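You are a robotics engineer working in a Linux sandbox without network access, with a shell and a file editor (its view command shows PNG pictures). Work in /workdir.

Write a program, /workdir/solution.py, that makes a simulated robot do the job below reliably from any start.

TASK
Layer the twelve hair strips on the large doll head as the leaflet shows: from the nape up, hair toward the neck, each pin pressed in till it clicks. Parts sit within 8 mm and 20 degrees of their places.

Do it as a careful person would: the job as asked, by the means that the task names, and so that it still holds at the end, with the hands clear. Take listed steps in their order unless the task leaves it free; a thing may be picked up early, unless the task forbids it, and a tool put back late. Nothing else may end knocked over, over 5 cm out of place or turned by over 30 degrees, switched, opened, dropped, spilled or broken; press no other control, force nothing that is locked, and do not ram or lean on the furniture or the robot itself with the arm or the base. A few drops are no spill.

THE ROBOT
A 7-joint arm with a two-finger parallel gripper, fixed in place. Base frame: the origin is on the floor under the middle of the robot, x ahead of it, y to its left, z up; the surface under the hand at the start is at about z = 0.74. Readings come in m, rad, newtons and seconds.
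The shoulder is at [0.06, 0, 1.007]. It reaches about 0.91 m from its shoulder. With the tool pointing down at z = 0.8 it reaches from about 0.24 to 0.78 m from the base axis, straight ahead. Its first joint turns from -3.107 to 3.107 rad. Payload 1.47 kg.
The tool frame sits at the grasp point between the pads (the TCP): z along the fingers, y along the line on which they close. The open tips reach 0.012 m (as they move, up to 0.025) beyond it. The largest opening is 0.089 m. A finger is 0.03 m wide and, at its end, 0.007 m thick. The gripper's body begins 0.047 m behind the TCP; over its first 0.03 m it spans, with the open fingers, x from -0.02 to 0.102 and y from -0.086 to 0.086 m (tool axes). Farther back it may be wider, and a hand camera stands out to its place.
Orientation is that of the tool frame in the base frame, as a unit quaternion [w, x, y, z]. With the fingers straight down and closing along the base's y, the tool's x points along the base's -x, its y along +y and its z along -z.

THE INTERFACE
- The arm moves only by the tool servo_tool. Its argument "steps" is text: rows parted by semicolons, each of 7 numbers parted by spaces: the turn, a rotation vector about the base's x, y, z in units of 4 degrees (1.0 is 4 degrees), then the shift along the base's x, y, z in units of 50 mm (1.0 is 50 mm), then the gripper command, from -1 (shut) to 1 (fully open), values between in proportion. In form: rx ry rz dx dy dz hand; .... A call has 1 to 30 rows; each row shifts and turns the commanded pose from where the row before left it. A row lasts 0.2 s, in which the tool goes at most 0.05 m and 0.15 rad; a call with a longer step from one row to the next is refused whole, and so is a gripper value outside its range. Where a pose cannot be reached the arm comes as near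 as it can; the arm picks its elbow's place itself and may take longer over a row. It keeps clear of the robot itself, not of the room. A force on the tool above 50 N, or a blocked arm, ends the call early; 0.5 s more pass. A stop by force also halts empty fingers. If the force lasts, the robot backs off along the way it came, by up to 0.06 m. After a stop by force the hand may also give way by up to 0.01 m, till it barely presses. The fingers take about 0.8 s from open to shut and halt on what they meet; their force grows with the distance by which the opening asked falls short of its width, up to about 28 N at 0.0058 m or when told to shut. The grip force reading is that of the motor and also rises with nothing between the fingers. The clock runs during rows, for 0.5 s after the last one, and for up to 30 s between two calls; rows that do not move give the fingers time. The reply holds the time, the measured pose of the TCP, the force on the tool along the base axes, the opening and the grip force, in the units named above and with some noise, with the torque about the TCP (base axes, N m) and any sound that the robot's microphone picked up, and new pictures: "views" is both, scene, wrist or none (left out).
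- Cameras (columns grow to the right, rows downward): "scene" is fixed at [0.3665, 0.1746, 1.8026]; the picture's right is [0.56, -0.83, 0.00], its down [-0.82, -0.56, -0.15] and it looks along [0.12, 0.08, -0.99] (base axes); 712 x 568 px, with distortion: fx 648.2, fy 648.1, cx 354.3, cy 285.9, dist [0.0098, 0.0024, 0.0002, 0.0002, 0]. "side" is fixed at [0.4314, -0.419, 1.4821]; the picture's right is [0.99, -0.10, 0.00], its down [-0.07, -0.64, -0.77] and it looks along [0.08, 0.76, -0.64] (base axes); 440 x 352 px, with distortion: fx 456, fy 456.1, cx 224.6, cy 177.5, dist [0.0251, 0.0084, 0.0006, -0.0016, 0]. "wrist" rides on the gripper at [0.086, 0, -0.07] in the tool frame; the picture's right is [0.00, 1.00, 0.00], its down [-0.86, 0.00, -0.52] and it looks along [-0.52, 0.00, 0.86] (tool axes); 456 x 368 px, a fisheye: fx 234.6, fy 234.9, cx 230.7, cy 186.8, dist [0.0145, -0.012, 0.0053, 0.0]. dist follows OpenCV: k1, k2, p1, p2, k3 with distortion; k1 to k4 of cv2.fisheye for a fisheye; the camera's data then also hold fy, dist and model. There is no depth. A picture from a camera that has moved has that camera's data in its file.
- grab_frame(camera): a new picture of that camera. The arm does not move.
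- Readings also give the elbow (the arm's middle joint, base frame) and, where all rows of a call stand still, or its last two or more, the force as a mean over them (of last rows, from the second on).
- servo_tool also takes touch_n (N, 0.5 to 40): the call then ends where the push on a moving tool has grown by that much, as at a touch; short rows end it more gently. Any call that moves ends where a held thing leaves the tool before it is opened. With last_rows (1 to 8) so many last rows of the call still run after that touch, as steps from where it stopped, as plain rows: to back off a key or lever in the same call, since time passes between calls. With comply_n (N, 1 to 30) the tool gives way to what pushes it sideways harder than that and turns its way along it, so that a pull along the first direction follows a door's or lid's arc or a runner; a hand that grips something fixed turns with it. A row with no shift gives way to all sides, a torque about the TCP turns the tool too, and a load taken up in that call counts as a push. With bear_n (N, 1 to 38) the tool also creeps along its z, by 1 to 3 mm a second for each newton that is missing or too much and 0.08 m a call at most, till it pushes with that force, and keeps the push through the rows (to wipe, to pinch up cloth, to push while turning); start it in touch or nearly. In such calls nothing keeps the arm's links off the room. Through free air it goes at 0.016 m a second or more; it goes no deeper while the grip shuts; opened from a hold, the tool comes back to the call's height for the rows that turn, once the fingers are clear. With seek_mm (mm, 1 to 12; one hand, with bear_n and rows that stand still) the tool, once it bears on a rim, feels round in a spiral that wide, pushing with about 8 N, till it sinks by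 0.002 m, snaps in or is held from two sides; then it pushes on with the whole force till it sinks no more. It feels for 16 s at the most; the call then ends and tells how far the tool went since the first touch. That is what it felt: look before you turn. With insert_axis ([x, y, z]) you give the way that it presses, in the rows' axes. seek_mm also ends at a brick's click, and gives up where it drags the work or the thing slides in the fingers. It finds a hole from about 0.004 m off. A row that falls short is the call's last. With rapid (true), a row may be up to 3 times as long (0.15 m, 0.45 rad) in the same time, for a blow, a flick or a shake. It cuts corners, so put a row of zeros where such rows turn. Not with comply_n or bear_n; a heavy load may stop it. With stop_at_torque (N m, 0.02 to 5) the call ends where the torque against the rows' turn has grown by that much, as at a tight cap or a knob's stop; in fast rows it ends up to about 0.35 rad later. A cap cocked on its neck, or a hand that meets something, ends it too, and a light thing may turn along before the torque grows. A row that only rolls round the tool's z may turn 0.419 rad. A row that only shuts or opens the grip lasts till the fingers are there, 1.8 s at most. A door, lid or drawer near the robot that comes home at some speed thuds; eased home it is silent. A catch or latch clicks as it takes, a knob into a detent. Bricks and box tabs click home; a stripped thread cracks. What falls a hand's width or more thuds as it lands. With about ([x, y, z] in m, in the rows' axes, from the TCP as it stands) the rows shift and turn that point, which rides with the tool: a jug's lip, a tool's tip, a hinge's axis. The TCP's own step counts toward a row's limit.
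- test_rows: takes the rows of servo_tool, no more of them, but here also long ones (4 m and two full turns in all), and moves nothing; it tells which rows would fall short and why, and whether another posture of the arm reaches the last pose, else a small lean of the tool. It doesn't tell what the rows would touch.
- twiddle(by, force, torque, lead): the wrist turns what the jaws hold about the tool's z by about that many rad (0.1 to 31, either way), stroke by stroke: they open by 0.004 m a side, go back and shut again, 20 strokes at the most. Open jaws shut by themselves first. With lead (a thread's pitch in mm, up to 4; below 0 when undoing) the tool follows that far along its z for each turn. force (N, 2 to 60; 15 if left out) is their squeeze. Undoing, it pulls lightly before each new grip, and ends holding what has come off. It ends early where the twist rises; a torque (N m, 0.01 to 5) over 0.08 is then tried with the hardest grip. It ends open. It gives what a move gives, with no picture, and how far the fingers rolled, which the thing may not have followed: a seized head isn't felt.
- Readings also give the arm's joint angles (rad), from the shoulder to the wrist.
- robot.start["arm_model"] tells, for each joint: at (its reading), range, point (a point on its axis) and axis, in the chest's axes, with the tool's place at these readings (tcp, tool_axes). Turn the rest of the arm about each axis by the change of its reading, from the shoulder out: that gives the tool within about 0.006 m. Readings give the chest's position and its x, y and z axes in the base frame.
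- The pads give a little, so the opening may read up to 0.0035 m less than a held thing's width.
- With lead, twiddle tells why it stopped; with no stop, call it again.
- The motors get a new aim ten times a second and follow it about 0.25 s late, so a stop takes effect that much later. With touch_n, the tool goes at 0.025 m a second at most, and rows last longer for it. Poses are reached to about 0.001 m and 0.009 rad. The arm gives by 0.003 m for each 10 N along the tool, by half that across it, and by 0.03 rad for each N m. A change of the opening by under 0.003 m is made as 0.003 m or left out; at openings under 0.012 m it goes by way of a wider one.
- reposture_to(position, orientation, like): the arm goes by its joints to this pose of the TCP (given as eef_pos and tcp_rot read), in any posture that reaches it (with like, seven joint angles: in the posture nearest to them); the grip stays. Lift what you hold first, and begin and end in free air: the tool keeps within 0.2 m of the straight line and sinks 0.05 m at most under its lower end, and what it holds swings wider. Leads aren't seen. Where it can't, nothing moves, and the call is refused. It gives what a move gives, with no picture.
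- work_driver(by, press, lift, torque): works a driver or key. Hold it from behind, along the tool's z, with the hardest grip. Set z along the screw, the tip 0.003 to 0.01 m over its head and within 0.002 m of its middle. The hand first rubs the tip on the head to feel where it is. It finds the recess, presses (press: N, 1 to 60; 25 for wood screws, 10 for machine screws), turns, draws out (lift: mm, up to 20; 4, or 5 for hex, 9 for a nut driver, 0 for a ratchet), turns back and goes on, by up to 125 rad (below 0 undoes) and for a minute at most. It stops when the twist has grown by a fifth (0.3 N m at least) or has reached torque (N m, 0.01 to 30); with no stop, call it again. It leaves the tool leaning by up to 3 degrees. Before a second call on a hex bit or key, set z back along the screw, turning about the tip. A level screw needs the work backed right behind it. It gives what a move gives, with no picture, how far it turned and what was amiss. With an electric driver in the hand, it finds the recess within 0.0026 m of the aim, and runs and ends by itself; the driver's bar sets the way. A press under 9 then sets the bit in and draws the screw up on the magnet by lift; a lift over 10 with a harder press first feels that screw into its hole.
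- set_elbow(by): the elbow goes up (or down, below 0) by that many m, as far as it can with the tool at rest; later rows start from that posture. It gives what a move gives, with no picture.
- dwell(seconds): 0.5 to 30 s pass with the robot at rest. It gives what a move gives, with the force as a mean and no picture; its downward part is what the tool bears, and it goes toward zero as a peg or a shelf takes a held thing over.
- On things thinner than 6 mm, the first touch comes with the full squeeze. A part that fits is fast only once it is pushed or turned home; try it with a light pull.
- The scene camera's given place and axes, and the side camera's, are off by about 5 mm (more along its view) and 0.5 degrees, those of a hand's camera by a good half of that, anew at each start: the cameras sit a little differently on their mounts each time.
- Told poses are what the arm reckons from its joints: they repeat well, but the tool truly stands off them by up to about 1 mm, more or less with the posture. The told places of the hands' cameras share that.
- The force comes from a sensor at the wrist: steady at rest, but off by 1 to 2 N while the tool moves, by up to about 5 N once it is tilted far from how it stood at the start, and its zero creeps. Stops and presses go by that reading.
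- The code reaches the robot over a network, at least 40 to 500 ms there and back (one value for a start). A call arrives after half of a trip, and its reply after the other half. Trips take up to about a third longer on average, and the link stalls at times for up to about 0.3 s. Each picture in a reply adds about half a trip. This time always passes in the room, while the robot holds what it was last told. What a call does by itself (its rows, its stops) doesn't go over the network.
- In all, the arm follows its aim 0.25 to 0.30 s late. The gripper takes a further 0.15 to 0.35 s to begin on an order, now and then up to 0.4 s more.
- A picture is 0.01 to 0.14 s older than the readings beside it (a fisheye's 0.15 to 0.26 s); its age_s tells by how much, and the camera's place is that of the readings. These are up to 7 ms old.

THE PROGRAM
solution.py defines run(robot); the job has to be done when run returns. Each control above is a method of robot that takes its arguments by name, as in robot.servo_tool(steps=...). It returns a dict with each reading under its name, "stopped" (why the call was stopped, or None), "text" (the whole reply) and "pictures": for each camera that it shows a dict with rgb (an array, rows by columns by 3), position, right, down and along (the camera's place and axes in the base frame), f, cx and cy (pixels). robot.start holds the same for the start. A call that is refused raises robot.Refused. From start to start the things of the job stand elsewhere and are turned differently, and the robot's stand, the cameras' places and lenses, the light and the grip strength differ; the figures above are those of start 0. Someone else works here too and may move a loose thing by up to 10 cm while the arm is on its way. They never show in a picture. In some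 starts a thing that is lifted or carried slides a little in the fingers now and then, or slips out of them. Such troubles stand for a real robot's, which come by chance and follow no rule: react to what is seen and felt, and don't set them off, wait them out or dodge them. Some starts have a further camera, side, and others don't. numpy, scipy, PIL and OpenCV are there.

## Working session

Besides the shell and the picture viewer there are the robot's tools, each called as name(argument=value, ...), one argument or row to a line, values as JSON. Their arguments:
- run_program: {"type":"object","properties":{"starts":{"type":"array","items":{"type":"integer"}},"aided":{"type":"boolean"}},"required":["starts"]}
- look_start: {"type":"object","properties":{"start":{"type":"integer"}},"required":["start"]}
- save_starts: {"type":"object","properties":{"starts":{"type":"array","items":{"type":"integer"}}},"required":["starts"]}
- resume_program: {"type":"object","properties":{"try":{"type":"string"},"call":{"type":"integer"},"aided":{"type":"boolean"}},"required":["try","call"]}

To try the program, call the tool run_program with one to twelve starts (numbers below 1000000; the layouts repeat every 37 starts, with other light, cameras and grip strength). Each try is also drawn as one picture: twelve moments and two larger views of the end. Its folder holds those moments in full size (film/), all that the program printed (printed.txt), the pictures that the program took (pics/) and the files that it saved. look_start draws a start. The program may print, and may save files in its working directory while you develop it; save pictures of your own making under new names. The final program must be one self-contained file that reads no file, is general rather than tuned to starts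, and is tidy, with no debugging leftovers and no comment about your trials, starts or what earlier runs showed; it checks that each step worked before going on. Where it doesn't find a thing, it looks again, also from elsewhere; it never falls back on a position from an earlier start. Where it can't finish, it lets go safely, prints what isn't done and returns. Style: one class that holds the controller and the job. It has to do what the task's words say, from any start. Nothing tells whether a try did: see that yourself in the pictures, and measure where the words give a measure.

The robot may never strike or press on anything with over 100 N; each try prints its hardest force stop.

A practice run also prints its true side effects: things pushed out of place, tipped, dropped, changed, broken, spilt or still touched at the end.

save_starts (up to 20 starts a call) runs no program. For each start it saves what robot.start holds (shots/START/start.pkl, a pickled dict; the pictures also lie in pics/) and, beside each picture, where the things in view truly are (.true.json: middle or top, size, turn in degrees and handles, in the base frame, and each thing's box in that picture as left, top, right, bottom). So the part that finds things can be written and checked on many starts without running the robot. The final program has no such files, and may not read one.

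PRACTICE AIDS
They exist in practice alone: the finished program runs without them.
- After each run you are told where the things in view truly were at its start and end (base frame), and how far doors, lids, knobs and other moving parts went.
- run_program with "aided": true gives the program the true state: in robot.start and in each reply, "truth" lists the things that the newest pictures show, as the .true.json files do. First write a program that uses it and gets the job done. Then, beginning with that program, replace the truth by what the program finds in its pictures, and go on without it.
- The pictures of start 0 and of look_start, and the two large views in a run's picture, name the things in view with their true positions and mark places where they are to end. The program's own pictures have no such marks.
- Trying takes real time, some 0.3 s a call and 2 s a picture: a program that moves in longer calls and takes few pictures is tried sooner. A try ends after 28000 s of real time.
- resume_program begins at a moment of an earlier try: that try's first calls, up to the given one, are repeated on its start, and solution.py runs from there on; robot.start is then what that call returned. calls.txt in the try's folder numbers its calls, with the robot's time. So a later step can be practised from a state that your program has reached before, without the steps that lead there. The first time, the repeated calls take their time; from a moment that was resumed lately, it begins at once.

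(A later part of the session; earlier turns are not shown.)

```bash
cd /workdir && ls && cat mk.sh && wc -l src/*.py && cat src/a_head.py src/b_strip.py
```

```text
base.py
body.py
crop.py
dv.py
fit0.pkl
fit1.pkl
geo.py
he1.pkl
heads.pkl
lay.pkl
lay.py
lib.py
mk.sh
ml.py
mont.py
o1.txt
o2.txt
pics
res0.pkl
res1.pkl
runs
shots
solution.py
src
start0
t1.py
t10.py
t11.py
t12.py
t13.py
t14.py
t15.py
t16.py
t17.py
t2.py
t3.py
t4.py
t5.py
t6.py
t7.py
t8.py
t9.py
v
#!/bin/bash
cd /workdir; cat src/[a-y]_*.py > lib.py; cat lib.py "$@" > solution.py
  218 src/a_head.py
  149 src/b_strip.py
  256 src/c_arm.py
  138 src/d_station.py
   23 src/dev.py
  119 src/e_strips.py
   88 src/f_plan.py
   11 src/x1.py
   20 src/x2.py
   25 src/x3.py
 1047 total
"""Pins twelve hair strips into a doll head, row by row from the nape up.

Frames (4 x 4 matrices, metres):
  station  on the table under the middle of the head, x from the neck to the crown, z up
  strip    where the pin leaves the bound end, y along the hair, z against the pin
  tool     as the robot gives it, with the hand camera on its +x side
"""
from itertools import product
from types import SimpleNamespace

import cv2
import numpy as np
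from scipy.optimize import least_squares
from scipy.spatial import cKDTree
from scipy.spatial.transform import Rotation

MM = 0.001
TABLE_Z = 0.74
FULL_OPENING = 0.0888
CAMERA_AT = np.array([0.086, 0.0, -0.07])
CAMERA_LEAN = 31.1

HEAD_RADIUS = 65 * MM
HEAD_CENTRE = np.array([0, 0, 86]) * MM
CROWN_AXIS = np.array([np.cos(np.radians(18)), 0, np.sin(np.radians(18))])
ROW_ANGLES = (100, 82, 64, 46)
HOLE_PITCH = 30.75 * MM
RACK_HOLES = np.array([[-73 + 56 * k, y, 14] for y in (-125, 125) for k in range(6)]) * MM

# The fixture as boxes (x, y and z ranges in mm), each mirrored in y.
FIXTURE_BOXES = np.array([
    [[-101, 235], [109, 177], [-20, 14]],        # rack
    [[-93, 227], [142.5, 147.5], [-20, 21]],     # its rib
    [[-114, 45], [-44, 44], [-20, 10]],          # foot of the stand
    [[-111, -90], [-20, 20], [-20, 73]],         # its post
]) * MM
FIXTURE_BALLS = np.array([
    [0, 0, 86, 65],                              # head
    [-6, 55, 83, 19],                            # ear
    [-60, 0, 66, 26],                            # neck
    [-75, 0, 62, 27],
    [0, 0, 0, 44],                               # cradle
]) * MM
# What belongs to the neighbouring jobs stays outside these bounds.
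NEIGHBOUR_BOXES = np.array([
    [[-110, 230], [247, 295], [-20, 17]],
    [[-40, 15], [-360, -310], [-20, 40]],
    [[-40, 140], [-620, -400], [-20, 115]],
]) * MM
LEAFLET_FOOT, LEAFLET_LEAN, LEAFLET_HEIGHT, WALL_X = 237 * MM, np.radians(28), 0.275, 0.43
TABLE_FRONT, TABLE_SEAM = -157 * MM, -216 * MM


def pose(rotation=None, position=(0, 0, 0)):
    """Homogeneous matrices from (stacks of) rotations and positions."""
    rotation = np.eye(3) if rotation is None else np.asarray(rotation, float)
    position = np.asarray(position, float)
    out = np.zeros(np.broadcast_shapes(rotation.shape[:-2], position.shape[:-1]) + (4, 4))
    out[..., :3, :3], out[..., :3, 3], out[..., 3, 3] = rotation, position, 1
    return out


def shift(x=0.0, y=0.0, z=0.0):
    return pose(None, np.stack(np.broadcast_arrays(x, y, z), -1))


def turn(axis, degrees):
    vector = np.radians(np.asarray(degrees, float))[..., None] * np.eye(3)["xyz".index(axis)]
    return pose(Rotation.from_rotvec(vector).as_matrix())


def twist(x):
    """A shift x[:3] and a rotation vector x[3:6] as one pose."""
    return pose(Rotation.from_rotvec(x[3:6]).as_matrix(), x[:3])


def inverse(frame):
    back = np.swapaxes(frame[..., :3, :3], -1, -2)
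    return pose(back, -(back @ frame[..., :3, 3:])[..., 0])


def apply(frame, points):
    return points @ np.swapaxes(frame[..., :3, :3], -1, -2) + frame[..., None, :3, 3]


def unit(v):
    return v / (np.linalg.norm(v, axis=-1, keepdims=True) + 1e-12)


def angle_between(a, b):
    """Degrees between the orientations of two (stacks of) poses."""
    trace = (a[..., :3, :3] * b[..., :3, :3]).sum((-1, -2))
    return np.degrees(np.arccos(np.clip((trace - 1) / 2, -1, 1)))


def straight_line(a, b, count):
    """Poses from a to b, both included."""
    t = np.linspace(0, 1, count)[:, None]
    vector = Rotation.from_matrix(b[:3, :3] @ a[:3, :3].T).as_rotvec()
    return pose(Rotation.from_rotvec(t * vector).as_matrix() @ a[:3, :3], a[:3, 3] + t * (b[:3, 3] - a[:3, 3]))


def hand_down(yaw, pitch=0.0, roll=0.0):
    """Fingers down, the camera on the side given by yaw; a positive pitch raises the camera."""
    return turn("z", yaw) @ turn("x", 180) @ turn("y", pitch) @ turn("x", roll)


def box_distance(points, box):
    out = np.abs(points - box.mean(1)) - (box[:, 1] - box[:, 0]) / 2
    return np.sqrt((np.maximum(out, 0) ** 2).sum(-1)) + np.minimum(out.max(-1), 0)


def seats():
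    """Where the strips belong in the station frame, nape row first."""
    back = np.array([-CROWN_AXIS[2], 0, CROWN_AXIS[0]])
    out = []
    for polar, side in product(np.radians(ROW_ANGLES), (-1, 0, 1)):
        around = side * HOLE_PITCH / (HEAD_RADIUS * np.sin(polar))
        normal = np.cos(polar) * CROWN_AXIS + np.sin(polar) * (np.cos(around) * back + [0, np.sin(around), 0])
        hair = unit(normal * (normal @ CROWN_AXIS) - CROWN_AXIS)
        out.append(pose(np.c_[np.cross(hair, normal), hair, normal], HEAD_CENTRE + HEAD_RADIUS * normal))
    return np.array(out)


def fingertip(opening):
    """How far the fingertips reach beyond the tool's origin."""
    return np.sqrt((55 * MM) ** 2 - (opening / 2 - 9 * MM) ** 2) - 30 * MM


def hand_model():
    """Balls that cover the hand: x, y, z and radius in the tool frame, and the share of a finger's travel each makes."""
    fingers = [[x, 0.01 + outer * (7 + 0.42 * back), -back, 0, 1] for outer in (0, 1)
               for back, xs in ((0, (-15, -9, -3, 3, 9, 15)), (6, (-15, 15)), (14, (-15, 0, 15)), (25, (-15, 15)),
                                (38, (-15, 0, 15))) for x in xs]
    links = [[0, 26, -61, 17, 1], [0, 14, -47, 17, 1], [0, 34.5, -76, 16, 0.5]]
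    body = [[0, 10, -66, 22, 0], [0, 30, -66, 22, 0], [0, 23, -96, 31, 0], [0, 10, -125, 39, 0]]
    body += [[x, y, -50, 4, 0] for x in (-17, 17) for y in (10, 28, 43)]
    camera = [[90, 0, -77, 24, 0], [70, 0, -105, 12, 0], [50, 0, -122, 12, 0]]
    wrist = [[-36, 0, -108, 20, 0], [-36, 0, -132, 20, 0], [0, 0, -96, 31, 0], [0, 0, -160, 40, 0],
             [0, 0, -190, 44, 0], [0, 0, -225, 50, 0], [0, 0, -255, 50, 0]]
    half = np.array(fingers + links + body)
    return np.vstack([half, half * [1, -1, 1, 1, 1], camera, wrist]) * [MM, MM, MM, MM, 1]


def hand_points(opening):
    """The centres of the hand's balls at this opening, or at each of several."""
    opening = np.asarray(opening, float)[..., None]
    x, y, z, _, share = HAND.T
    return np.stack(np.broadcast_arrays(x, y + np.sign(y) * share * opening / 2, z + share * fingertip(opening)), -1)


def make_view(picture, correction=None):
    """A picture with its camera; the correction is applied in the camera's own axes."""
    u, _, vt = np.linalg.svd(np.c_[picture["right"], picture["down"], picture["along"]])
    told = pose(u @ vt, picture["position"])
    return SimpleNamespace(
        rgb=np.asarray(picture["rgb"]), told=told, frame=told if correction is None else told @ correction,
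        focal=np.array([picture["f"], picture.get("fy", picture["f"])]),
        centre=np.array([picture["cx"], picture["cy"]]),
        dist=np.asarray(picture.get("dist", np.zeros(5)), float), fisheye=picture.get("model") == "fisheye")


def radial(view, t):
    """The lens's stretch at the angle (fisheye) or slope t."""
    k = view.dist[:4] if view.fisheye else view.dist[[0, 1, 4]]
    return np.polyval(np.r_[k[::-1], 1], t * t)


def project(view, points):
    local = (points - view.frame[:3, 3]) @ view.frame[:3, :3]
    r = np.hypot(local[..., 0], local[..., 1]) + 1e-12
    t = np.arctan2(r, local[..., 2]) if view.fisheye else r / np.maximum(local[..., 2], 1e-3)
    return local[..., :2] * (t * radial(view, t) / r)[..., None] * view.focal + view.centre


def rays(view, pixels):
    m = (np.asarray(pixels, float) - view.centre) / view.focal
    r = t = np.hypot(m[..., 0], m[..., 1]) + 1e-12
    for _ in range(4):
        t = r / radial(view, t)
    t = t if view.fisheye else np.arctan(t)
    return np.concatenate([m * (np.sin(t) / r)[..., None], np.cos(t)[..., None]], -1) @ view.frame[:3, :3].T


def on_level(view, pixels, z):
    """Where the rays through these pixels meet the height z."""
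    d = rays(view, pixels)
    return view.frame[:3, 3] + d * ((z - view.frame[2, 3]) / np.minimum(d[..., 2], -1e-3))[..., None]


def sample(image, pixels):
    """Bilinear samples of a one-channel image."""
    x = np.clip(pixels[..., 0], 0, image.shape[1] - 1.001)
    y = np.clip(pixels[..., 1], 0, image.shape[0] - 1.001)
    i, j = y.astype(int), x.astype(int)
    x, y = x - j, y - i
    return ((image[i, j] * (1 - x) + image[i, j + 1] * x) * (1 - y)
            + (image[i + 1, j] * (1 - x) + image[i + 1, j + 1] * x) * y)


def dark_dots(view, size):
    """Sub-pixel centres of dark dots about `size` pixels across, and the map of their contrast."""
    grey = view.rgb.astype(np.float32).mean(2)
    reach = 2 * int(round(1.3 * size)) + 1
    ground = cv2.morphologyEx(cv2.GaussianBlur(grey, (0, 0), 0.8), cv2.MORPH_CLOSE,
                              cv2.getStructuringElement(cv2.MORPH_ELLIPSE, (reach, reach)))
    fine = cv2.GaussianBlur(grey, (0, 0), max(0.9, size / 4.5))
    contrast = (ground - fine) / (ground + 30)
    peaks = (fine == cv2.erode(fine, np.ones((5, 5)))) & (contrast > 0.18)
    y, x = np.nonzero(peaks[1:-1, 1:-1])
    y, x = y + 1, x + 1
    dx = (fine[y, x - 1] - fine[y, x + 1]) / (2 * (fine[y, x - 1] + fine[y, x + 1]) - 4 * fine[y, x] + 1e-6)
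    dy = (fine[y - 1, x] - fine[y + 1, x]) / (2 * (fine[y - 1, x] + fine[y + 1, x]) - 4 * fine[y, x] + 1e-6)
    return np.c_[x + dx, y + dy], contrast


SEATS, HAND = seats(), hand_model()
CAMERA = pose(None, CAMERA_AT) @ turn("y", -CAMERA_LEAN) @ turn("z", 90)
FREE_AIR = 0.04
SURVEY = (((40, 0, 60), 0.27, 0, 35), ((30, 0, 50), 0.27, 85, 10), ((30, 0, 50), 0.27, -85, 10),
          ((20, 0, 80), 0.22, 0, 5), ((0, 0, 80), 0.22, 0, 52))
STRIP_MIDDLE = np.array([[0, 19.5, 0]]) * MM
PIN_TIP = np.array([0, 0, -10.3]) * MM
SEAT_HEIGHT = 2.2 * MM
LYING = shift(z=9.8 * MM) @ turn("x", -18)
# The hair as it feels, in mm: y, height of its middle, half width, half thickness.
SHELL = np.array([[5, 6.6, 9.4, 1.4], [10, 7.8, 11, 1.3], [16, 9.3, 12.6, 1.3], [21, 9.2, 13.1, 1.3], [27, 7.8, 13.3, 1.2],
                  [33, 6.1, 13.6, 1.1], [38, 5, 13.9, 0.9], [42.3, 4.2, 14, 0.7]])
BOUND_END = np.array([PIN_TIP / MM, [0, 0, -5], *product((-9, 0, 9), (-3.5, 3.5), (0, 8))]) * MM
STRIP_BODY = np.vstack([BOUND_END, np.array([[width * i, y, z + half * j] for y, z, width, half in SHELL
                                             for i, j in product((-1, 0, 1), (-1, 1))]) * MM])
STRIP_BOXES = np.array([[[-2, 2], [-2, 2], [-10, 0]], [[-9, 9], [-3.5, 5], [0, 8]], [[-11, 11], [5, 12], [5, 9.5]],
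                        [[-13, 13], [12, 28], [6.5, 10.7]], [[-14, 14], [28, 42.5], [3.4, 8.8]]]) * MM
GRASP = [("name", "U7"), ("tool", float, (4, 4)), ("width", float), ("cost", float), ("skew", float)]
HOVER, RELEASE = 28 * MM, 12 * MM
RED = 0.19
PATCH, PATCH_PIXEL = 180, 0.5 * MM
# The hair as it looks, in mm: y, height of its middle, half width, half thickness.
HAIR = np.array([[5, 5.3, 11.3, 2.7], [10, 7.1, 14.3, 2.1], [16, 8.3, 16.7, 2.1], [24, 7.8, 17.6, 2.5],
                 [32, 4.9, 19, 2.6], [41.5, 1, 19, 3.2]])


def strip_balls(rows, columns):
    """Balls (x, y, z, radius, weight) that make up the red part of a strip: its bound end and its hair."""
    across = np.linspace(-1, 1, columns)
    ring = [(t, i, j) for t in across for i in (-1, 1) for j in (-1, 1)]
    ring += [(t, i, j) for t in (-1, 1) for i, j in ((0, 1), (0, -1), (1, 0), (-1, 0))]
    balls = [[7.05 * t, 1.9 * i, 4.4 + 2.4 * j, 2, 2] for t, i, j in ring]
    for y in np.linspace(HAIR[0, 0], HAIR[-1, 0], rows):
        z, width, radius = (np.interp(y, HAIR[:, 0], column) for column in HAIR.T[1:])
        balls += [[(width - radius) * t, y, z - 0.65 * t * t, radius, 1 if y < 35 else 0.4] for t in across]
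    return np.array(balls) * [MM, MM, MM, MM, 1]


def redness(view):
    red, green, blue = np.moveaxis(view.rgb.astype(np.float32), 2, 0)
    return (red - 1.5 * green + 0.5 * blue) / (red + green + 12)


def patch_cells(spots):
    """Row and column in a patch of places given in metres from its middle."""
    cells = np.clip(np.round(spots / PATCH_PIXEL + (PATCH - 1) / 2), 0, PATCH - 1).astype(int)
    return cells[..., 1], cells[..., 0]


def outline_misses(patch, points, balls, stride):
    """How far balls stick out of the red, and how far its edge lies off the balls.

    Gives the misses, their weights, the ball of each and the direction in which moving it adds to the miss."""
    local = (points - patch.eye) @ patch.axes.T
    scale = patch.reach / local[..., 2]
    spots, radii = local[..., :2] * scale[..., None], balls[:, 3] * scale
    outward = patch.slope[patch_cells(spots)]
    excess = sample(patch.distance, spots / PATCH_PIXEL + (PATCH - 1) / 2) + radii
    seen = patch.cover[patch_cells(spots + outward * radii[..., None])] > local[..., 2] - balls[:, 3]
    edge = patch.edge[::stride]
    offsets = (spots[:, None, :, 0] - edge[:, None, 0]), (spots[:, None, :, 1] - edge[:, None, 1])
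    gaps = np.sqrt(offsets[0] ** 2 + offsets[1] ** 2) - radii[:, None]
    nearest, each = gaps.argmin(2), np.arange(len(points))[:, None]
    ball = np.hstack([np.broadcast_to(np.arange(len(balls)), excess.shape), nearest])
    flat = np.hstack([outward, unit(spots[each, nearest] - edge)])
    depth = -((flat * spots[each, ball]).sum(-1) + radii[each, ball]) / patch.reach
    weights = np.hstack([seen * 150 / len(balls), np.full(nearest.shape, float(stride))]) * balls[ball, 4]
    return np.hstack([excess, gaps.min(2)]), weights, ball, np.dstack([flat, depth]) @ patch.axes


def pad_cover(points, offsets, depths, margin):
    """How many of the points (tool axes) a pad covers, for each sideways offset and each depth of its tip."""
    across = np.clip((15 * MM - np.abs(points[:, None, :, 0] - offsets[:, None])) / margin, 0, 1)
    along = np.clip((depths - points[:, :, 2:]) / margin, 0, 1)
    return across @ along


def grasp_kinds():
    """Ways to take a strip: name, hand, the places (mm) for one pad and the other, what to keep off, reluctance."""
    edge = np.array([[np.interp(y, SHELL[:, 0], SHELL[:, 2]), y, np.interp(y, SHELL[:, 0], SHELL[:, 1]) - 1.5]
                     for y in range(12, 42, 3)])
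    side = np.array(list(product([9], (-3, -1, 1), (2.5, 4, 6, 7.5))))
    end = np.array(list(product(range(-8, 9, 2), [0], (2, 5.5))))
    face = np.array(list(product((-9, -3, 3, 9), (11, 18, 26, 35), [0])))
    none, mirror = np.zeros((0, 3)), [-1, 1, 1]
    return (("end", hand_down(-90), side, side * mirror, STRIP_BODY[len(BOUND_END):] / MM - [0, 1.2, 0], 0),
            ("hair", hand_down(-90), edge, edge * mirror, none, 0.5),
            ("length", hand_down(0), end - [0, 3.5, 0], end + [0, 42.5, 0], none, 0.7),
            ("faces", turn("x", -6) @ hand_down(0, 0, 90), face + [0, 0, 5], face + [0, 0, 10], BOUND_END / MM, 1.2))


def grasp_table():
    """Grasps of a strip as a record array; `tool` is the tool's pose in the strip frame."""
    offsets, depths = np.arange(-30, 31) * MM, np.arange(-15, 22, 0.5) * MM
    skews = np.array([(0, 0)] + [(a * i, a * j) for a in (-28, -14, 14, 28) for i, j in ((1, 0), (0, 1))])
    angles, skews = map(np.array, zip(*product(np.arange(-180, 180, 7.5), skews)))
    rows, halves = [], turn("z", [0, 180])
    for name, hand, one, other, avoid, reluctance in grasp_kinds():
        frames = (pose(None, np.mean([one, other], (0, 1)) * MM) @ hand @ turn("y", angles)
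                  @ turn("x", skews[:, 0]) @ turn("z", skews[:, 1]))
        one, other, avoid, body = (apply(inverse(frames), p) for p in (one * MM, other * MM, avoid * MM, STRIP_BODY))
        cover = np.minimum(*(pad_cover(p, offsets, depths, 2 * MM) for p in (one, other))) / one.shape[1]
        usable = (cover >= 0.35) & (pad_cover(avoid, offsets, depths, 0.1 * MM) == 0)
        for k in np.nonzero(usable.any((1, 2)))[0]:
            merits = (np.where(usable[k], cover[k] - shallow * depths - aside * offsets[:, None] - offsets[:, None] ** 2, -99)
                      for shallow, aside in ((20, 0), (130, 0), (900, 0), (60, 150), (60, -150)))
            for i, j in sorted({np.unravel_index(merit.argmax(), merit.shape) for merit in merits}):
                under = (np.abs(body[k, :, 0] - offsets[i]) < 17 * MM) & (body[k, :, 2] < depths[j] + 2 * MM)
                spread = np.r_[body[k, under, 1], one[k, :, 1].mean(), other[k, :, 1].mean()]
                width, skew = np.ptp(spread), np.abs(skews[k]).sum()
                tool = frames[k] @ shift(offsets[i], spread.min() + width / 2, depths[j] - fingertip(width))
                cost = reluctance + 2 * (1 - cover[k, i, j]) + skew / 10
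                rows += [(name, tool @ half, width, cost, skew) for half in halves]
    grasps = np.rec.array(rows, dtype=GRASP)
    grasps.cost += laying(grasps.tool, grasps.width)[1]
    return grasps


def laying(tools, widths):
    """How to lay a strip down, pin downward or as nearly so as the hand can lean, from each of these grasps.

    Gives the tool poses over a level frame on the table, and how poor each way is."""
    lying = turn("x", -9) @ tools
    up = lying[:, 2, :3]
    pitch = np.clip(np.arctan2(up[:, 0], -up[:, 2]), -0.48, 1.05)
    roll = np.clip(np.arcsin(np.clip(-up[:, 1], -1, 1)), -0.45, 0.45)
    best = np.c_[np.sin(pitch) * np.cos(roll), -np.sin(roll), -np.cos(pitch) * np.cos(roll)]
    short = np.arccos(np.clip((up * best).sum(1), -1, 1))
    lying = lying @ pose(Rotation.from_rotvec(unit(np.cross(best, up)) * short[:, None]).as_matrix())
    strips = lying @ inverse(tools)
    lowest = apply(strips, STRIP_BODY)[..., 2].min(1)
    hand = apply(lying, hand_points(widths + RELEASE))[..., 2] - HAND[:, 3] - np.where(HAND[:, 3] > 0, 10 * MM, 3.5 * MM)
    fall = np.maximum(lowest - hand.min(1), 0.7 * MM)
    middles = apply(strips, STRIP_MIDDLE)[:, 0]
    poor = fall / (8 * MM) + (short > 0.2) * (2 + 3 * short + 4 * np.abs(strips[:, 2, 1]))
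    return shift(-middles[:, 0], 19 * MM - middles[:, 1], fall - lowest) @ lying, poor


def pinning_grasps():
    """Grasps across the bound end, the camera in front of it, with which the pin can be pressed home."""
    rows = []
    for lean, corner in product(range(-14, 43, 7), (1.3, 2.8)):
        height = np.interp(lean, (-14, 14), (4.5, 7.3))
        depth = (height - corner + lean / 40) * MM / np.cos(np.radians(lean))
        tool = shift(0, 3.2 * MM, height * MM) @ hand_down(-90, lean) @ shift(15 * MM, 0, depth - fingertip(18 * MM))
        rows.append(("pinning", tool, 18 * MM, (lean / 20) ** 2 + (corner - 1.3) / 2, 0))
    return np.rec.array(rows, dtype=GRASP)


COARSE_BALLS, FINE_BALLS = strip_balls(7, 5), strip_balls(17, 9)
PINNING, CARRYING = pinning_grasps(), grasp_table()
```

```bash
cd /workdir && cat src/c_arm.py src/d_station.py
```

```text
class DollHairJob:
    """Drives the arm and does the job."""

    def __init__(self, robot):
        self.robot = robot
        start = robot.start
        model, chest = start["arm_model"], pose(np.transpose(start["chest axes"]), start["chest position"])
        u, _, vt = np.linalg.svd(np.transpose(model["tool_axes"]))
        self.model_joints, self.limits = np.array(model["at"]), np.array(model["range"])
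        self.model_points = apply(chest, np.array(model["point"]))
        self.model_axes = unit(np.array(model["axis"]) @ chest[:3, :3].T)
        self.model_tool = chest @ pose(u @ vt, model["tcp"])
        self.sounds = ""
        self.note(start)
        self.aim = self.tool
        self.opening = self.width
        self.camera_fix = np.eye(4)
        self.station = self.places = None
        self.loose = []
        self.seated = []
        self.held = None

    # ---------------------------------------------------------------- kinematics

    def forward(self, joints):
        """Tool poses, and a point and the axis of each joint, for rows of joint angles."""
        frame, points, axes = np.tile(np.eye(4), (len(joints), 1, 1)), [], []
        for k, (point, axis) in enumerate(zip(self.model_points, self.model_axes)):
            points.append(frame[:, :3, :3] @ point + frame[:, :3, 3])
            axes.append(frame[:, :3, :3] @ axis)
            angle = (joints[:, k] - self.model_joints[k])[:, None, None]
            cross = np.cross(np.eye(3), axis)
            spin = np.eye(3) + np.sin(angle) * cross + (1 - np.cos(angle)) * (cross @ cross)
            frame = frame @ pose(spin, point - spin @ point)
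        return frame @ self.model_tool, np.stack(points, 1), np.stack(axes, 1)

    def solve(self, tools, seed=None):
        """Joint angles for tool poses, the elbow upright unless seeded, and which of them are usable."""
        if seed is None:
            away = tools[:, :3, 3] - 0.2 * tools[:, :3, 2] - self.model_points[0]
            bearing = np.arctan2(away[:, 1], away[:, 0])
            yaw = np.arctan2(tools[:, 1, 0] + tools[:, 0, 1], tools[:, 0, 0] - tools[:, 1, 1])
            joints = np.tile([0, 0.3, 0, 1.7, 0, 1.1, 0], (len(tools), 1))
            joints[:, 0], joints[:, 6] = bearing, (bearing - yaw + np.pi) % (2 * np.pi) - np.pi
        else:
            joints = np.broadcast_to(seed, (len(tools), 7)).copy()
        low, high = self.limits[:, 0] + 0.04, self.limits[:, 1] - 0.04
        for step in range(26):
            at, points, axes = self.forward(joints)
            error = np.c_[tools[:, :3, 3] - at[:, :3, 3],
                          0.3 * Rotation.from_matrix(tools[:, :3, :3] @ np.swapaxes(at[:, :3, :3], 1, 2)).as_rotvec()]
            columns = np.concatenate([np.cross(axes, at[:, None, :3, 3] - points), 0.3 * axes], 2)
            wish = np.zeros_like(joints)
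            if seed is None and step < 20:
                wish[:, 2], wish[:, 4] = -0.4 * joints[:, 2], -0.1 * joints[:, 4]
                wish[:, 6] = np.clip(joints[:, 6], -2.8, 2.8) - joints[:, 6]
            rest = error - (wish[:, None] @ columns)[:, 0]
            gram = np.swapaxes(columns, 1, 2) @ columns + 2e-4 * np.eye(6)
            change = wish + (columns @ np.linalg.solve(gram, rest[..., None]))[..., 0]
            change *= np.minimum(1, 0.35 / (np.abs(change).max(1, keepdims=True) + 1e-9))
            joints = np.clip(joints + change, low, high)
        usable = (np.linalg.norm(error, axis=1) < 0.5 * MM) & (joints[:, 3] > 0.42) & (np.abs(joints[:, 2]) < 1.7)
        return joints, usable & (self.self_clearance(joints) > 0)

    def self_clearance(self, joints):
        """Room between the hand and the robot's own column, upper arm and forearm."""
        tools, points, _ = self.forward(joints)
        probes = apply(tools, np.array([[0.09, 0, -0.077], [0, 0, -0.03], [0, 0, -0.11], [0, 0, -0.2]]))
        radii = np.array([0.03, 0.06, 0.055, 0.05])
        shoulder, elbow, wrist = points[:, 0], points[:, 3], points[:, 5]
        room = []
        for a, b, radius, count in ((shoulder - [0, 0, 0.4], shoulder, 0.09, 4), (shoulder, elbow, 0.08, 4),
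                                    (elbow, wrist, 0.06, 2)):
            along, offset = (b - a)[:, None], probes[:, :count] - a[:, None]
            t = np.clip((offset * along).sum(-1) / (along ** 2).sum(-1), 0, 1)[..., None]
            room.append((np.linalg.norm(offset - t * along, axis=-1) - radius - radii[:count]).min(1))
        return np.min(room, 0)

    # ---------------------------------------------------------------- clearance

    def fixture_distance(self, points, table=True):
        """Distance from points to the table, the head on its stand and the racks."""
        p = (points - self.station[:3, 3]) @ self.station[:3, :3]
        p[..., 1] = np.abs(p[..., 1])
        distance = p[..., 2] + (0 if table else 1)
        for box in FIXTURE_BOXES:
            np.minimum(distance, box_distance(p, box), out=distance)
        for ball in FIXTURE_BALLS:
            np.minimum(distance, np.sqrt(((p - ball[:3]) ** 2).sum(-1)) - ball[3], out=distance)
        return distance

    def room_distance(self, points, table=True):
        """Distance from points to the fixture, the leaflets, the wall and the neighbours' things."""
        p = (points - self.station[:3, 3]) @ self.station[:3, :3]
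        leaflet = (LEAFLET_FOOT - p[..., 0]) * np.cos(LEAFLET_LEAN) + p[..., 2] * np.sin(LEAFLET_LEAN)
        distance = np.minimum(np.maximum(leaflet, p[..., 2] - LEAFLET_HEIGHT), WALL_X - p[..., 0])
        for box in NEIGHBOUR_BOXES:
            np.minimum(distance, box_distance(p, box), out=distance)
        return np.minimum(distance, self.fixture_distance(points, table))

    @staticmethod
    def strips_distance(points, strips):
        """Distance from points to the nearest of these strip poses; it is exact up to 45 mm."""
        distance = np.full(points.shape[:-1], 1.0)
        for strip in strips:
            near = ((points - apply(strip, STRIP_MIDDLE)) ** 2).sum(-1) < 0.075 ** 2
            local = apply(inverse(strip), points[near])
            distance[near] = np.min([distance[near]] + [box_distance(local, box) for box in STRIP_BOXES], 0)
        return distance

    def hand_clearance(self, tools, opening, strips=()):
        """For each tool pose the room round the fingers and the room round the rest of the hand."""
        points = apply(tools, hand_points(opening))
        room = np.minimum(self.room_distance(points), self.strips_distance(points, strips)) - HAND[:, 3]
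        return room[:, HAND[:, 3] == 0].min(1), room[:, HAND[:, 3] > 0].min(1)

    def arm_clearance(self, joints):
        """For each posture the room round the wrist and the forearm."""
        _, points, _ = self.forward(joints)
        t = np.linspace(0, 1, 6)[:, None]
        return self.room_distance(points[:, None, 5] * (1 - t) + points[:, None, 3] * t).min(1) - 0.075

    def travel_clearance(self, tools, opening=None):
        """The least room round the hand and what it holds, for each tool pose."""
        if self.station is None:
            return tools[:, 2, 3] - TABLE_Z - 0.25
        room = np.minimum(*self.hand_clearance(tools, opening or max(self.opening, self.width), self.other_strips()))
        if self.held is not None:
            points = apply(tools @ self.held, STRIP_BODY)
            room = np.minimum(room, self.room_distance(points).min(1))
            room = np.minimum(room, self.strips_distance(points, self.other_strips()).min(1))
        return room

    def other_strips(self, but=None):
        return [s.frame for s in self.loose if s is not but] + [self.station @ SEATS[k] for k in self.seated]

    # ---------------------------------------------------------------- motion

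    def note(self, reply):
        w, x, y, z = reply["tcp_rot"]
        self.tool = pose(Rotation.from_quat([x, y, z, w]).as_matrix(), reply["eef_pos"])
        self.joints = np.array(reply["joint angles"])
        self.width, self.stopped = reply["grip_width"], reply.get("stopped")
        self.force = np.array(reply.get("mean force") or reply["wrist_force"])
        self.sounds += "".join(line for line in reply["text"].splitlines() if line.startswith("heard"))

    def send(self, poses, **options):
        """Sends poses, the first being the present aim, as rows."""
        grip = np.clip(2 * self.opening / FULL_OPENING - 1, -1, 1)
        spins = Rotation.from_matrix(poses[1:, :3, :3] @ np.swapaxes(poses[:-1, :3, :3], 1, 2)).as_rotvec(degrees=True)
        rows = np.c_[spins / 4, np.diff(poses[:, :3, 3], axis=0) / 0.05, np.full(len(spins), grip)]
        self.note(self.robot.servo_tool(steps="; ".join(" ".join(f"{v:.5f}" for v in row) for row in rows), **options))
        self.aim = poses[-1]
        if self.stopped:
            passed = np.concatenate([straight_line(a, b, 21) for a, b in zip(poses[:-1], poses[1:])])
            miss = np.linalg.norm(passed[:, :3, 3] - self.tool[:3, 3], axis=1) + MM * angle_between(passed, self.tool)
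            self.aim = passed[miss.argmin()]

    def move(self, *targets, step=0.03, rest=0, **options):
        """Goes straight through the targets; True if nothing stopped it."""
        poses = [self.aim]
        for target in targets:
            rows = max(np.linalg.norm(target[:3, 3] - poses[-1][:3, 3]) / step, angle_between(target, poses[-1]) / 7)
            poses += list(straight_line(poses[-1], target, max(1, int(np.ceil(rows - 1e-6))) + 1)[1:])
        poses = np.array(poses + [poses[-1]] * rest)
        for first in range(0, len(poses) - 1, 30):
            self.send(poses[first:first + 31], **options)
            if self.stopped:
                return False
        return True

    def set_opening(self, opening):
        self.opening = opening
        self.move(self.aim)

    def arrived(self, target):
        return np.linalg.norm(self.tool[:3, 3] - target[:3, 3]) < 3 * MM and angle_between(self.tool, target) < 1.5

    def way_out(self, tool, joints, opening=None):
        """A pose in free air, and its posture, that a straight move joins to this one; None if there is none."""
        room = self.travel_clearance(tool[None], opening)[0]
        if room >= FREE_AIR or self.station is None:
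            return tool, joints
        inward = (self.model_points[0] - tool[:3, 3]) * [1, 1, 0]
        off_head = (tool[:3, 3] - self.station[:3, 3]) * [1, 1, 0]
        ways = unit(np.array([[0, 0, 1], -tool[:3, 2], unit(inward) + [0, 0, 1], unit(inward) + [0, 0, 0.4],
                              unit(off_head) + [0, 0, 1], unit(off_head) + [0, 0, 0.3]]))
        lengths = np.arange(1, 16) * 0.01
        tools = (pose(None, ways[:, None] * lengths[:, None]) @ tool).reshape(-1, 4, 4)
        rooms = self.travel_clearance(tools, opening).reshape(len(ways), -1)
        postures, usable = self.solve(tools, joints)
        open_way = np.cumprod(usable.reshape(rooms.shape) & (rooms > min(room, 0.01) - 0.5 * MM), axis=1) > 0
        merit = np.where(open_way, np.minimum(rooms, FREE_AIR) - 0.02 * lengths, -1).ravel()
        best = merit.argmax()
        return (tools[best], postures[best]) if merit[best] > 0.6 * FREE_AIR else None

    def swing_is_clear(self, a, b):
        path = np.linspace(a, b, 3 + int(np.abs(b - a).max() / 0.06))
        if self.self_clearance(path).min() < -0.01:
            return False
        room = self.travel_clearance(self.forward(path)[0])
        if self.station is not None:
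            room = np.minimum(room, self.arm_clearance(path))
        return room.min() >= min(0.5 * FREE_AIR, room[0] - MM, room[-1] - MM)

    def route(self, a, b):
        """Postures through which the arm swings clear from a to b; None if none is found."""
        if self.swing_is_clear(a, b):
            return [b]
        ends = self.forward(np.array([a, (a + b) / 2, b]))[0]
        seeds = np.array([a, (a + b) / 2, b])
        for rise, pull in ((0.04, 0), (0.08, 0), (0.08, 0.06), (0.14, 0.04), (0.2, 0.1)):
            inward = unit((self.model_points[0] - ends[:, :3, 3]) * [1, 1, 0])
            (up_a, middle, up_b), usable = self.solve(pose(None, inward * pull + [0, 0, rise]) @ ends, seeds)
            for needed, stops in (([1], [middle]), ([0], [up_a]), ([2], [up_b]), ([0, 2], [up_a, up_b]),
                                  ([0, 1, 2], [up_a, middle, up_b])):
                if usable[needed].all() and all(map(self.swing_is_clear, [a] + stops, stops + [b])):
                    return stops + [b]
        return None

    def swing(self, joints, target=None):
        """Goes by the joints to a posture, whose tool pose is the target."""
        target = self.forward(joints[None])[0][0] if target is None else target
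        x, y, z, w = Rotation.from_matrix(target[:3, :3]).as_quat().tolist()
        try:
            self.note(self.robot.reposture_to(position=target[:3, 3].tolist(), orientation=[w, x, y, z],
                                              like=joints.tolist()))
            self.aim = self.tool if self.stopped else target
        except self.robot.Refused:
            path = np.linspace(self.joints, joints, 2 + int(np.abs(joints - self.joints).max() / 0.3))
            self.move(*self.forward(path)[0][1:-1], target)
        if self.stopped or not self.arrived(target):
            self.aim = self.tool if self.stopped or not self.arrived(self.aim) else self.aim
            return False
        return True

    def go(self, target):
        """Brings the tool to the target by way of free air; True if it got there."""
        (posture,), (usable,) = self.solve(target[None])
        if not usable:
            return False
        if self.station is not None and np.abs(posture - self.joints).max() < 0.6:
            room = self.travel_clearance(straight_line(self.aim, target, 20))
            if room.min() >= min(0.012, room[0], room[-1]) - 0.5 * MM:
                return self.move(target, rest=1) and self.arrived(target)
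        leave, enter = self.way_out(self.aim, self.joints), self.way_out(target, posture)
        stops = self.route(leave[1], enter[1]) if leave and enter else None
        if stops is None:
            return False
        if leave[0] is not self.aim and not self.move(leave[0]):
            return False
        if not (all(self.swing(stop) for stop in stops[:-1]) and self.swing(enter[1], enter[0])):
            return False
        return enter[0] is target or (self.move(target, rest=1) and self.arrived(target))

    # ---------------------------------------------------------------- the station

    def look(self, camera="wrist"):
        view = make_view(self.robot.grab_frame(camera=camera)["pictures"][camera],
                         self.camera_fix if camera == "wrist" else None)
        if camera == "wrist":
            view.opening = self.width
            view.red, view.hidden = redness(view), self.hidden(view)
            self.tool = view.told @ inverse(CAMERA)
        return view

    @staticmethod
    def facing(point, distance, attitudes, raised=0.0):
        """Tool poses with these attitudes whose camera sees the point, so many degrees above its axis."""
        sight = (CAMERA @ turn("x", raised) @ shift(z=distance))[:3, 3]
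        return pose(attitudes[..., :3, :3], point - attitudes[..., :3, :3] @ sight)

    @staticmethod
    def find_head(view):
        """The station frame that best explains the dark dots of a picture as the head's holes, and its score."""
        top = TABLE_Z + SEATS[4, 2, 3]
        distance = np.linalg.norm(on_level(view, view.centre, top) - view.frame[:3, 3])
        dots, contrast = dark_dots(view, np.clip(view.focal[0] * 4.5 * MM / distance, 3, 6))
        pale = cv2.medianBlur(np.ascontiguousarray(view.rgb.min(2)), 11)
        dots = dots[sample(pale, dots) > 0.55 * np.percentile(pale, 99)]
        middles = on_level(view, dots, top)
        middles = middles[np.hypot(middles[:, 0], middles[:, 1]) < 1.0]
        if not len(middles):
            return None, 0.0
        normals = SEATS[:, :3, 2]
        around = np.radians(np.arange(0, 360, 30))
        rim = np.c_[0.85 * np.cos(around), 0.85 * np.sin(around), np.full(12, 0.527)]
        pattern = HEAD_CENTRE + HEAD_RADIUS * np.vstack([normals, unit(normals[:-3] + normals[3:]), rim])
        dark = np.minimum(cv2.dilate(contrast, np.ones((3, 3))), 0.4)
        plain = cv2.GaussianBlur(contrast, (0, 0), 1.0)
        best = None, 0.0
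        for yaw in range(0, 360, 3):
            frames = pose(None, middles) @ turn("z", yaw) @ pose(None, -SEATS[4, :3, 3])
            pixels = project(view, apply(frames, pattern))
            score = sample(dark, pixels[:, :12]).mean(1) - 1.5 * sample(plain, pixels[:, 12:]).mean(1)
            if score.max() > best[1]:
                best = frames[score.argmax()], score.max()
        return best

    def locate_station(self):
        """Finds the head roughly: in the start's pictures, else with the arm elsewhere."""
        views = [make_view(picture) for picture in self.robot.start["pictures"].values()]
        for bearing in (None, 0, 45, -45, 90, -90):
            if bearing is not None:
                outlook = turn("z", bearing) @ shift(0.36, 0, TABLE_Z + 0.38) @ hand_down(0, 40)
                self.go(outlook)
                views = [self.look(camera) for camera in self.robot.start["pictures"]]
            frame, score = max(map(self.find_head, views), key=lambda found: found[1])
            if score > 0.27:
                self.station = frame
                return True
        return False

    def survey(self, wanted):
        """Pictures of the station from several sides."""
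        views = []
        for (x, y, z), distance, yaw, pitch in wanted:
            options = np.array(list(product((0, -20, 20), (0, -10, 10, -20), (0, 0.04))))
            options = options[np.argsort(np.abs(options) @ [0.5, 1, 300], kind="stable")]
            point = apply(self.station, np.array([[x, y, z]]) * MM)[0]
            tools = np.array([self.facing(point, distance + further, self.station @ hand_down(yaw + dy, pitch + dp), 8)
                              for dy, dp, further in options])
            usable = self.solve(tools)[1] & (self.travel_clearance(tools) > 0.035)
            if any(self.go(tool) for tool in tools[usable][:3]):
                views.append(self.look())
        return views

    def match_holes(self, view, dots, tolerance):
        """Pairs of a hole of the head or the racks (station frame) and the dot that shows it."""
        holes = np.vstack([SEATS[:, :3, 3], RACK_HOLES])
        normals = np.vstack([SEATS[:, :3, 2], np.tile([0, 0, 1], (len(RACK_HOLES), 1))]) @ self.station[:3, :3].T
        points = apply(self.station, holes)
        pixels = project(view, points)
        miss, nearest = cKDTree(dots).query(pixels)
        good = (miss < tolerance) & ((unit(view.frame[:3, 3] - points) * normals).sum(1) > 0.6)
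        good &= sample(view.hidden, pixels) == 0
        good[12:] &= ~self.behind_head(view.frame[:3, 3], points[12:])
        return holes[good], dots[nearest[good]]

    def calibrate(self, views):
        """Fits the station's place and the hand camera's mounting error to the holes; True if they fit."""
        if len(views) < 3:
            return False
        frame, score = max(map(self.find_head, views), key=lambda found: found[1])
        if score < 0.2:
            return False
        self.station = frame
        top = apply(self.station, SEATS[4:5, :3, 3])[0]
        dots = [dark_dots(view, view.focal[0] * 4.5 * MM / np.linalg.norm(top - view.frame[:3, 3]))[0] for view in views]
        first, x = self.station, np.zeros(12)
        spread = np.r_[[4 * MM] * 3, [0.008] * 3, 0.02, 0.02, 3 * MM, 0.001, 0.001, 0.05]

        def adopt(x):
            self.camera_fix, self.station = twist(x[:6]), first @ twist(x[6:])
            for view in views:
                view.frame = view.told @ self.camera_fix

        def misses(x):
            adopt(x)
            return np.concatenate([(project(view, apply(self.station, holes)) - seen).ravel()
                                   for view, (holes, seen) in zip(views, pairs)] + [0.5 * x / spread])

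        for tolerance in (8, 4, 2, 1.5):
            pairs = [self.match_holes(view, found, tolerance) for view, found in zip(views, dots)]
            x = least_squares(misses, x, x_scale=spread, loss="soft_l1", f_scale=0.5).x
            error = misses(x)[:-12]
        return sum(len(holes) >= 10 for holes, _ in pairs) >= 3 and np.sqrt(np.mean(error ** 2)) < 0.6

    def behind_head(self, eye, points, margin=3 * MM):
        """Which points the head hides from an eye."""
        centre = apply(self.station, HEAD_CENTRE[None])[0]
        line = points - eye
        t = np.clip(((centre - eye) * line).sum(-1) / (line ** 2).sum(-1), 0, 1)[..., None]
        return (np.linalg.norm(eye + t * line - centre, axis=-1) < HEAD_RADIUS + margin) & (t[..., 0] < 1)

    @staticmethod
    def hidden(view):
        """Mask of the pixels that the hand covers or that lie outside the lens's circle."""
        mask = np.ones(view.rgb.shape[:2], np.uint8)
        cv2.circle(mask, tuple(np.round(view.centre).astype(int).tolist()), int(1.01 * view.focal[0]), 0, -1)
        mask[[0, -1]] = mask[:, [0, -1]] = 1
        inner, tip = view.opening / 2 / MM, fingertip(view.opening) / MM
        parts = [list(product((-20, 21), range(-60, 61, 20), (-46, -60)))]
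        for side in (-1, 1):
            parts.append([(x, side * (inner + y), tip - z) for x, y, z in product((-16, 16), (0, 7.5), (-0.5, 40))])
            parts.append([(x, side * (inner + y), tip - z) for x, y, z in product((-10, 10), (5, 13), (15, 40))])
            parts.append([(x, side * (inner + y), tip - z) for x in (-15, 16)
                          for y, z in ((2, 36), (19, 36), (2, 75), (42, 58), (42, 75))])
        for part in parts:
            pixels = project(view, apply(view.told @ inverse(CAMERA), np.array(part) * MM))
            cv2.fillConvexPoly(mask, cv2.convexHull(np.round(pixels).astype(np.int32)), 1)
        return mask
```

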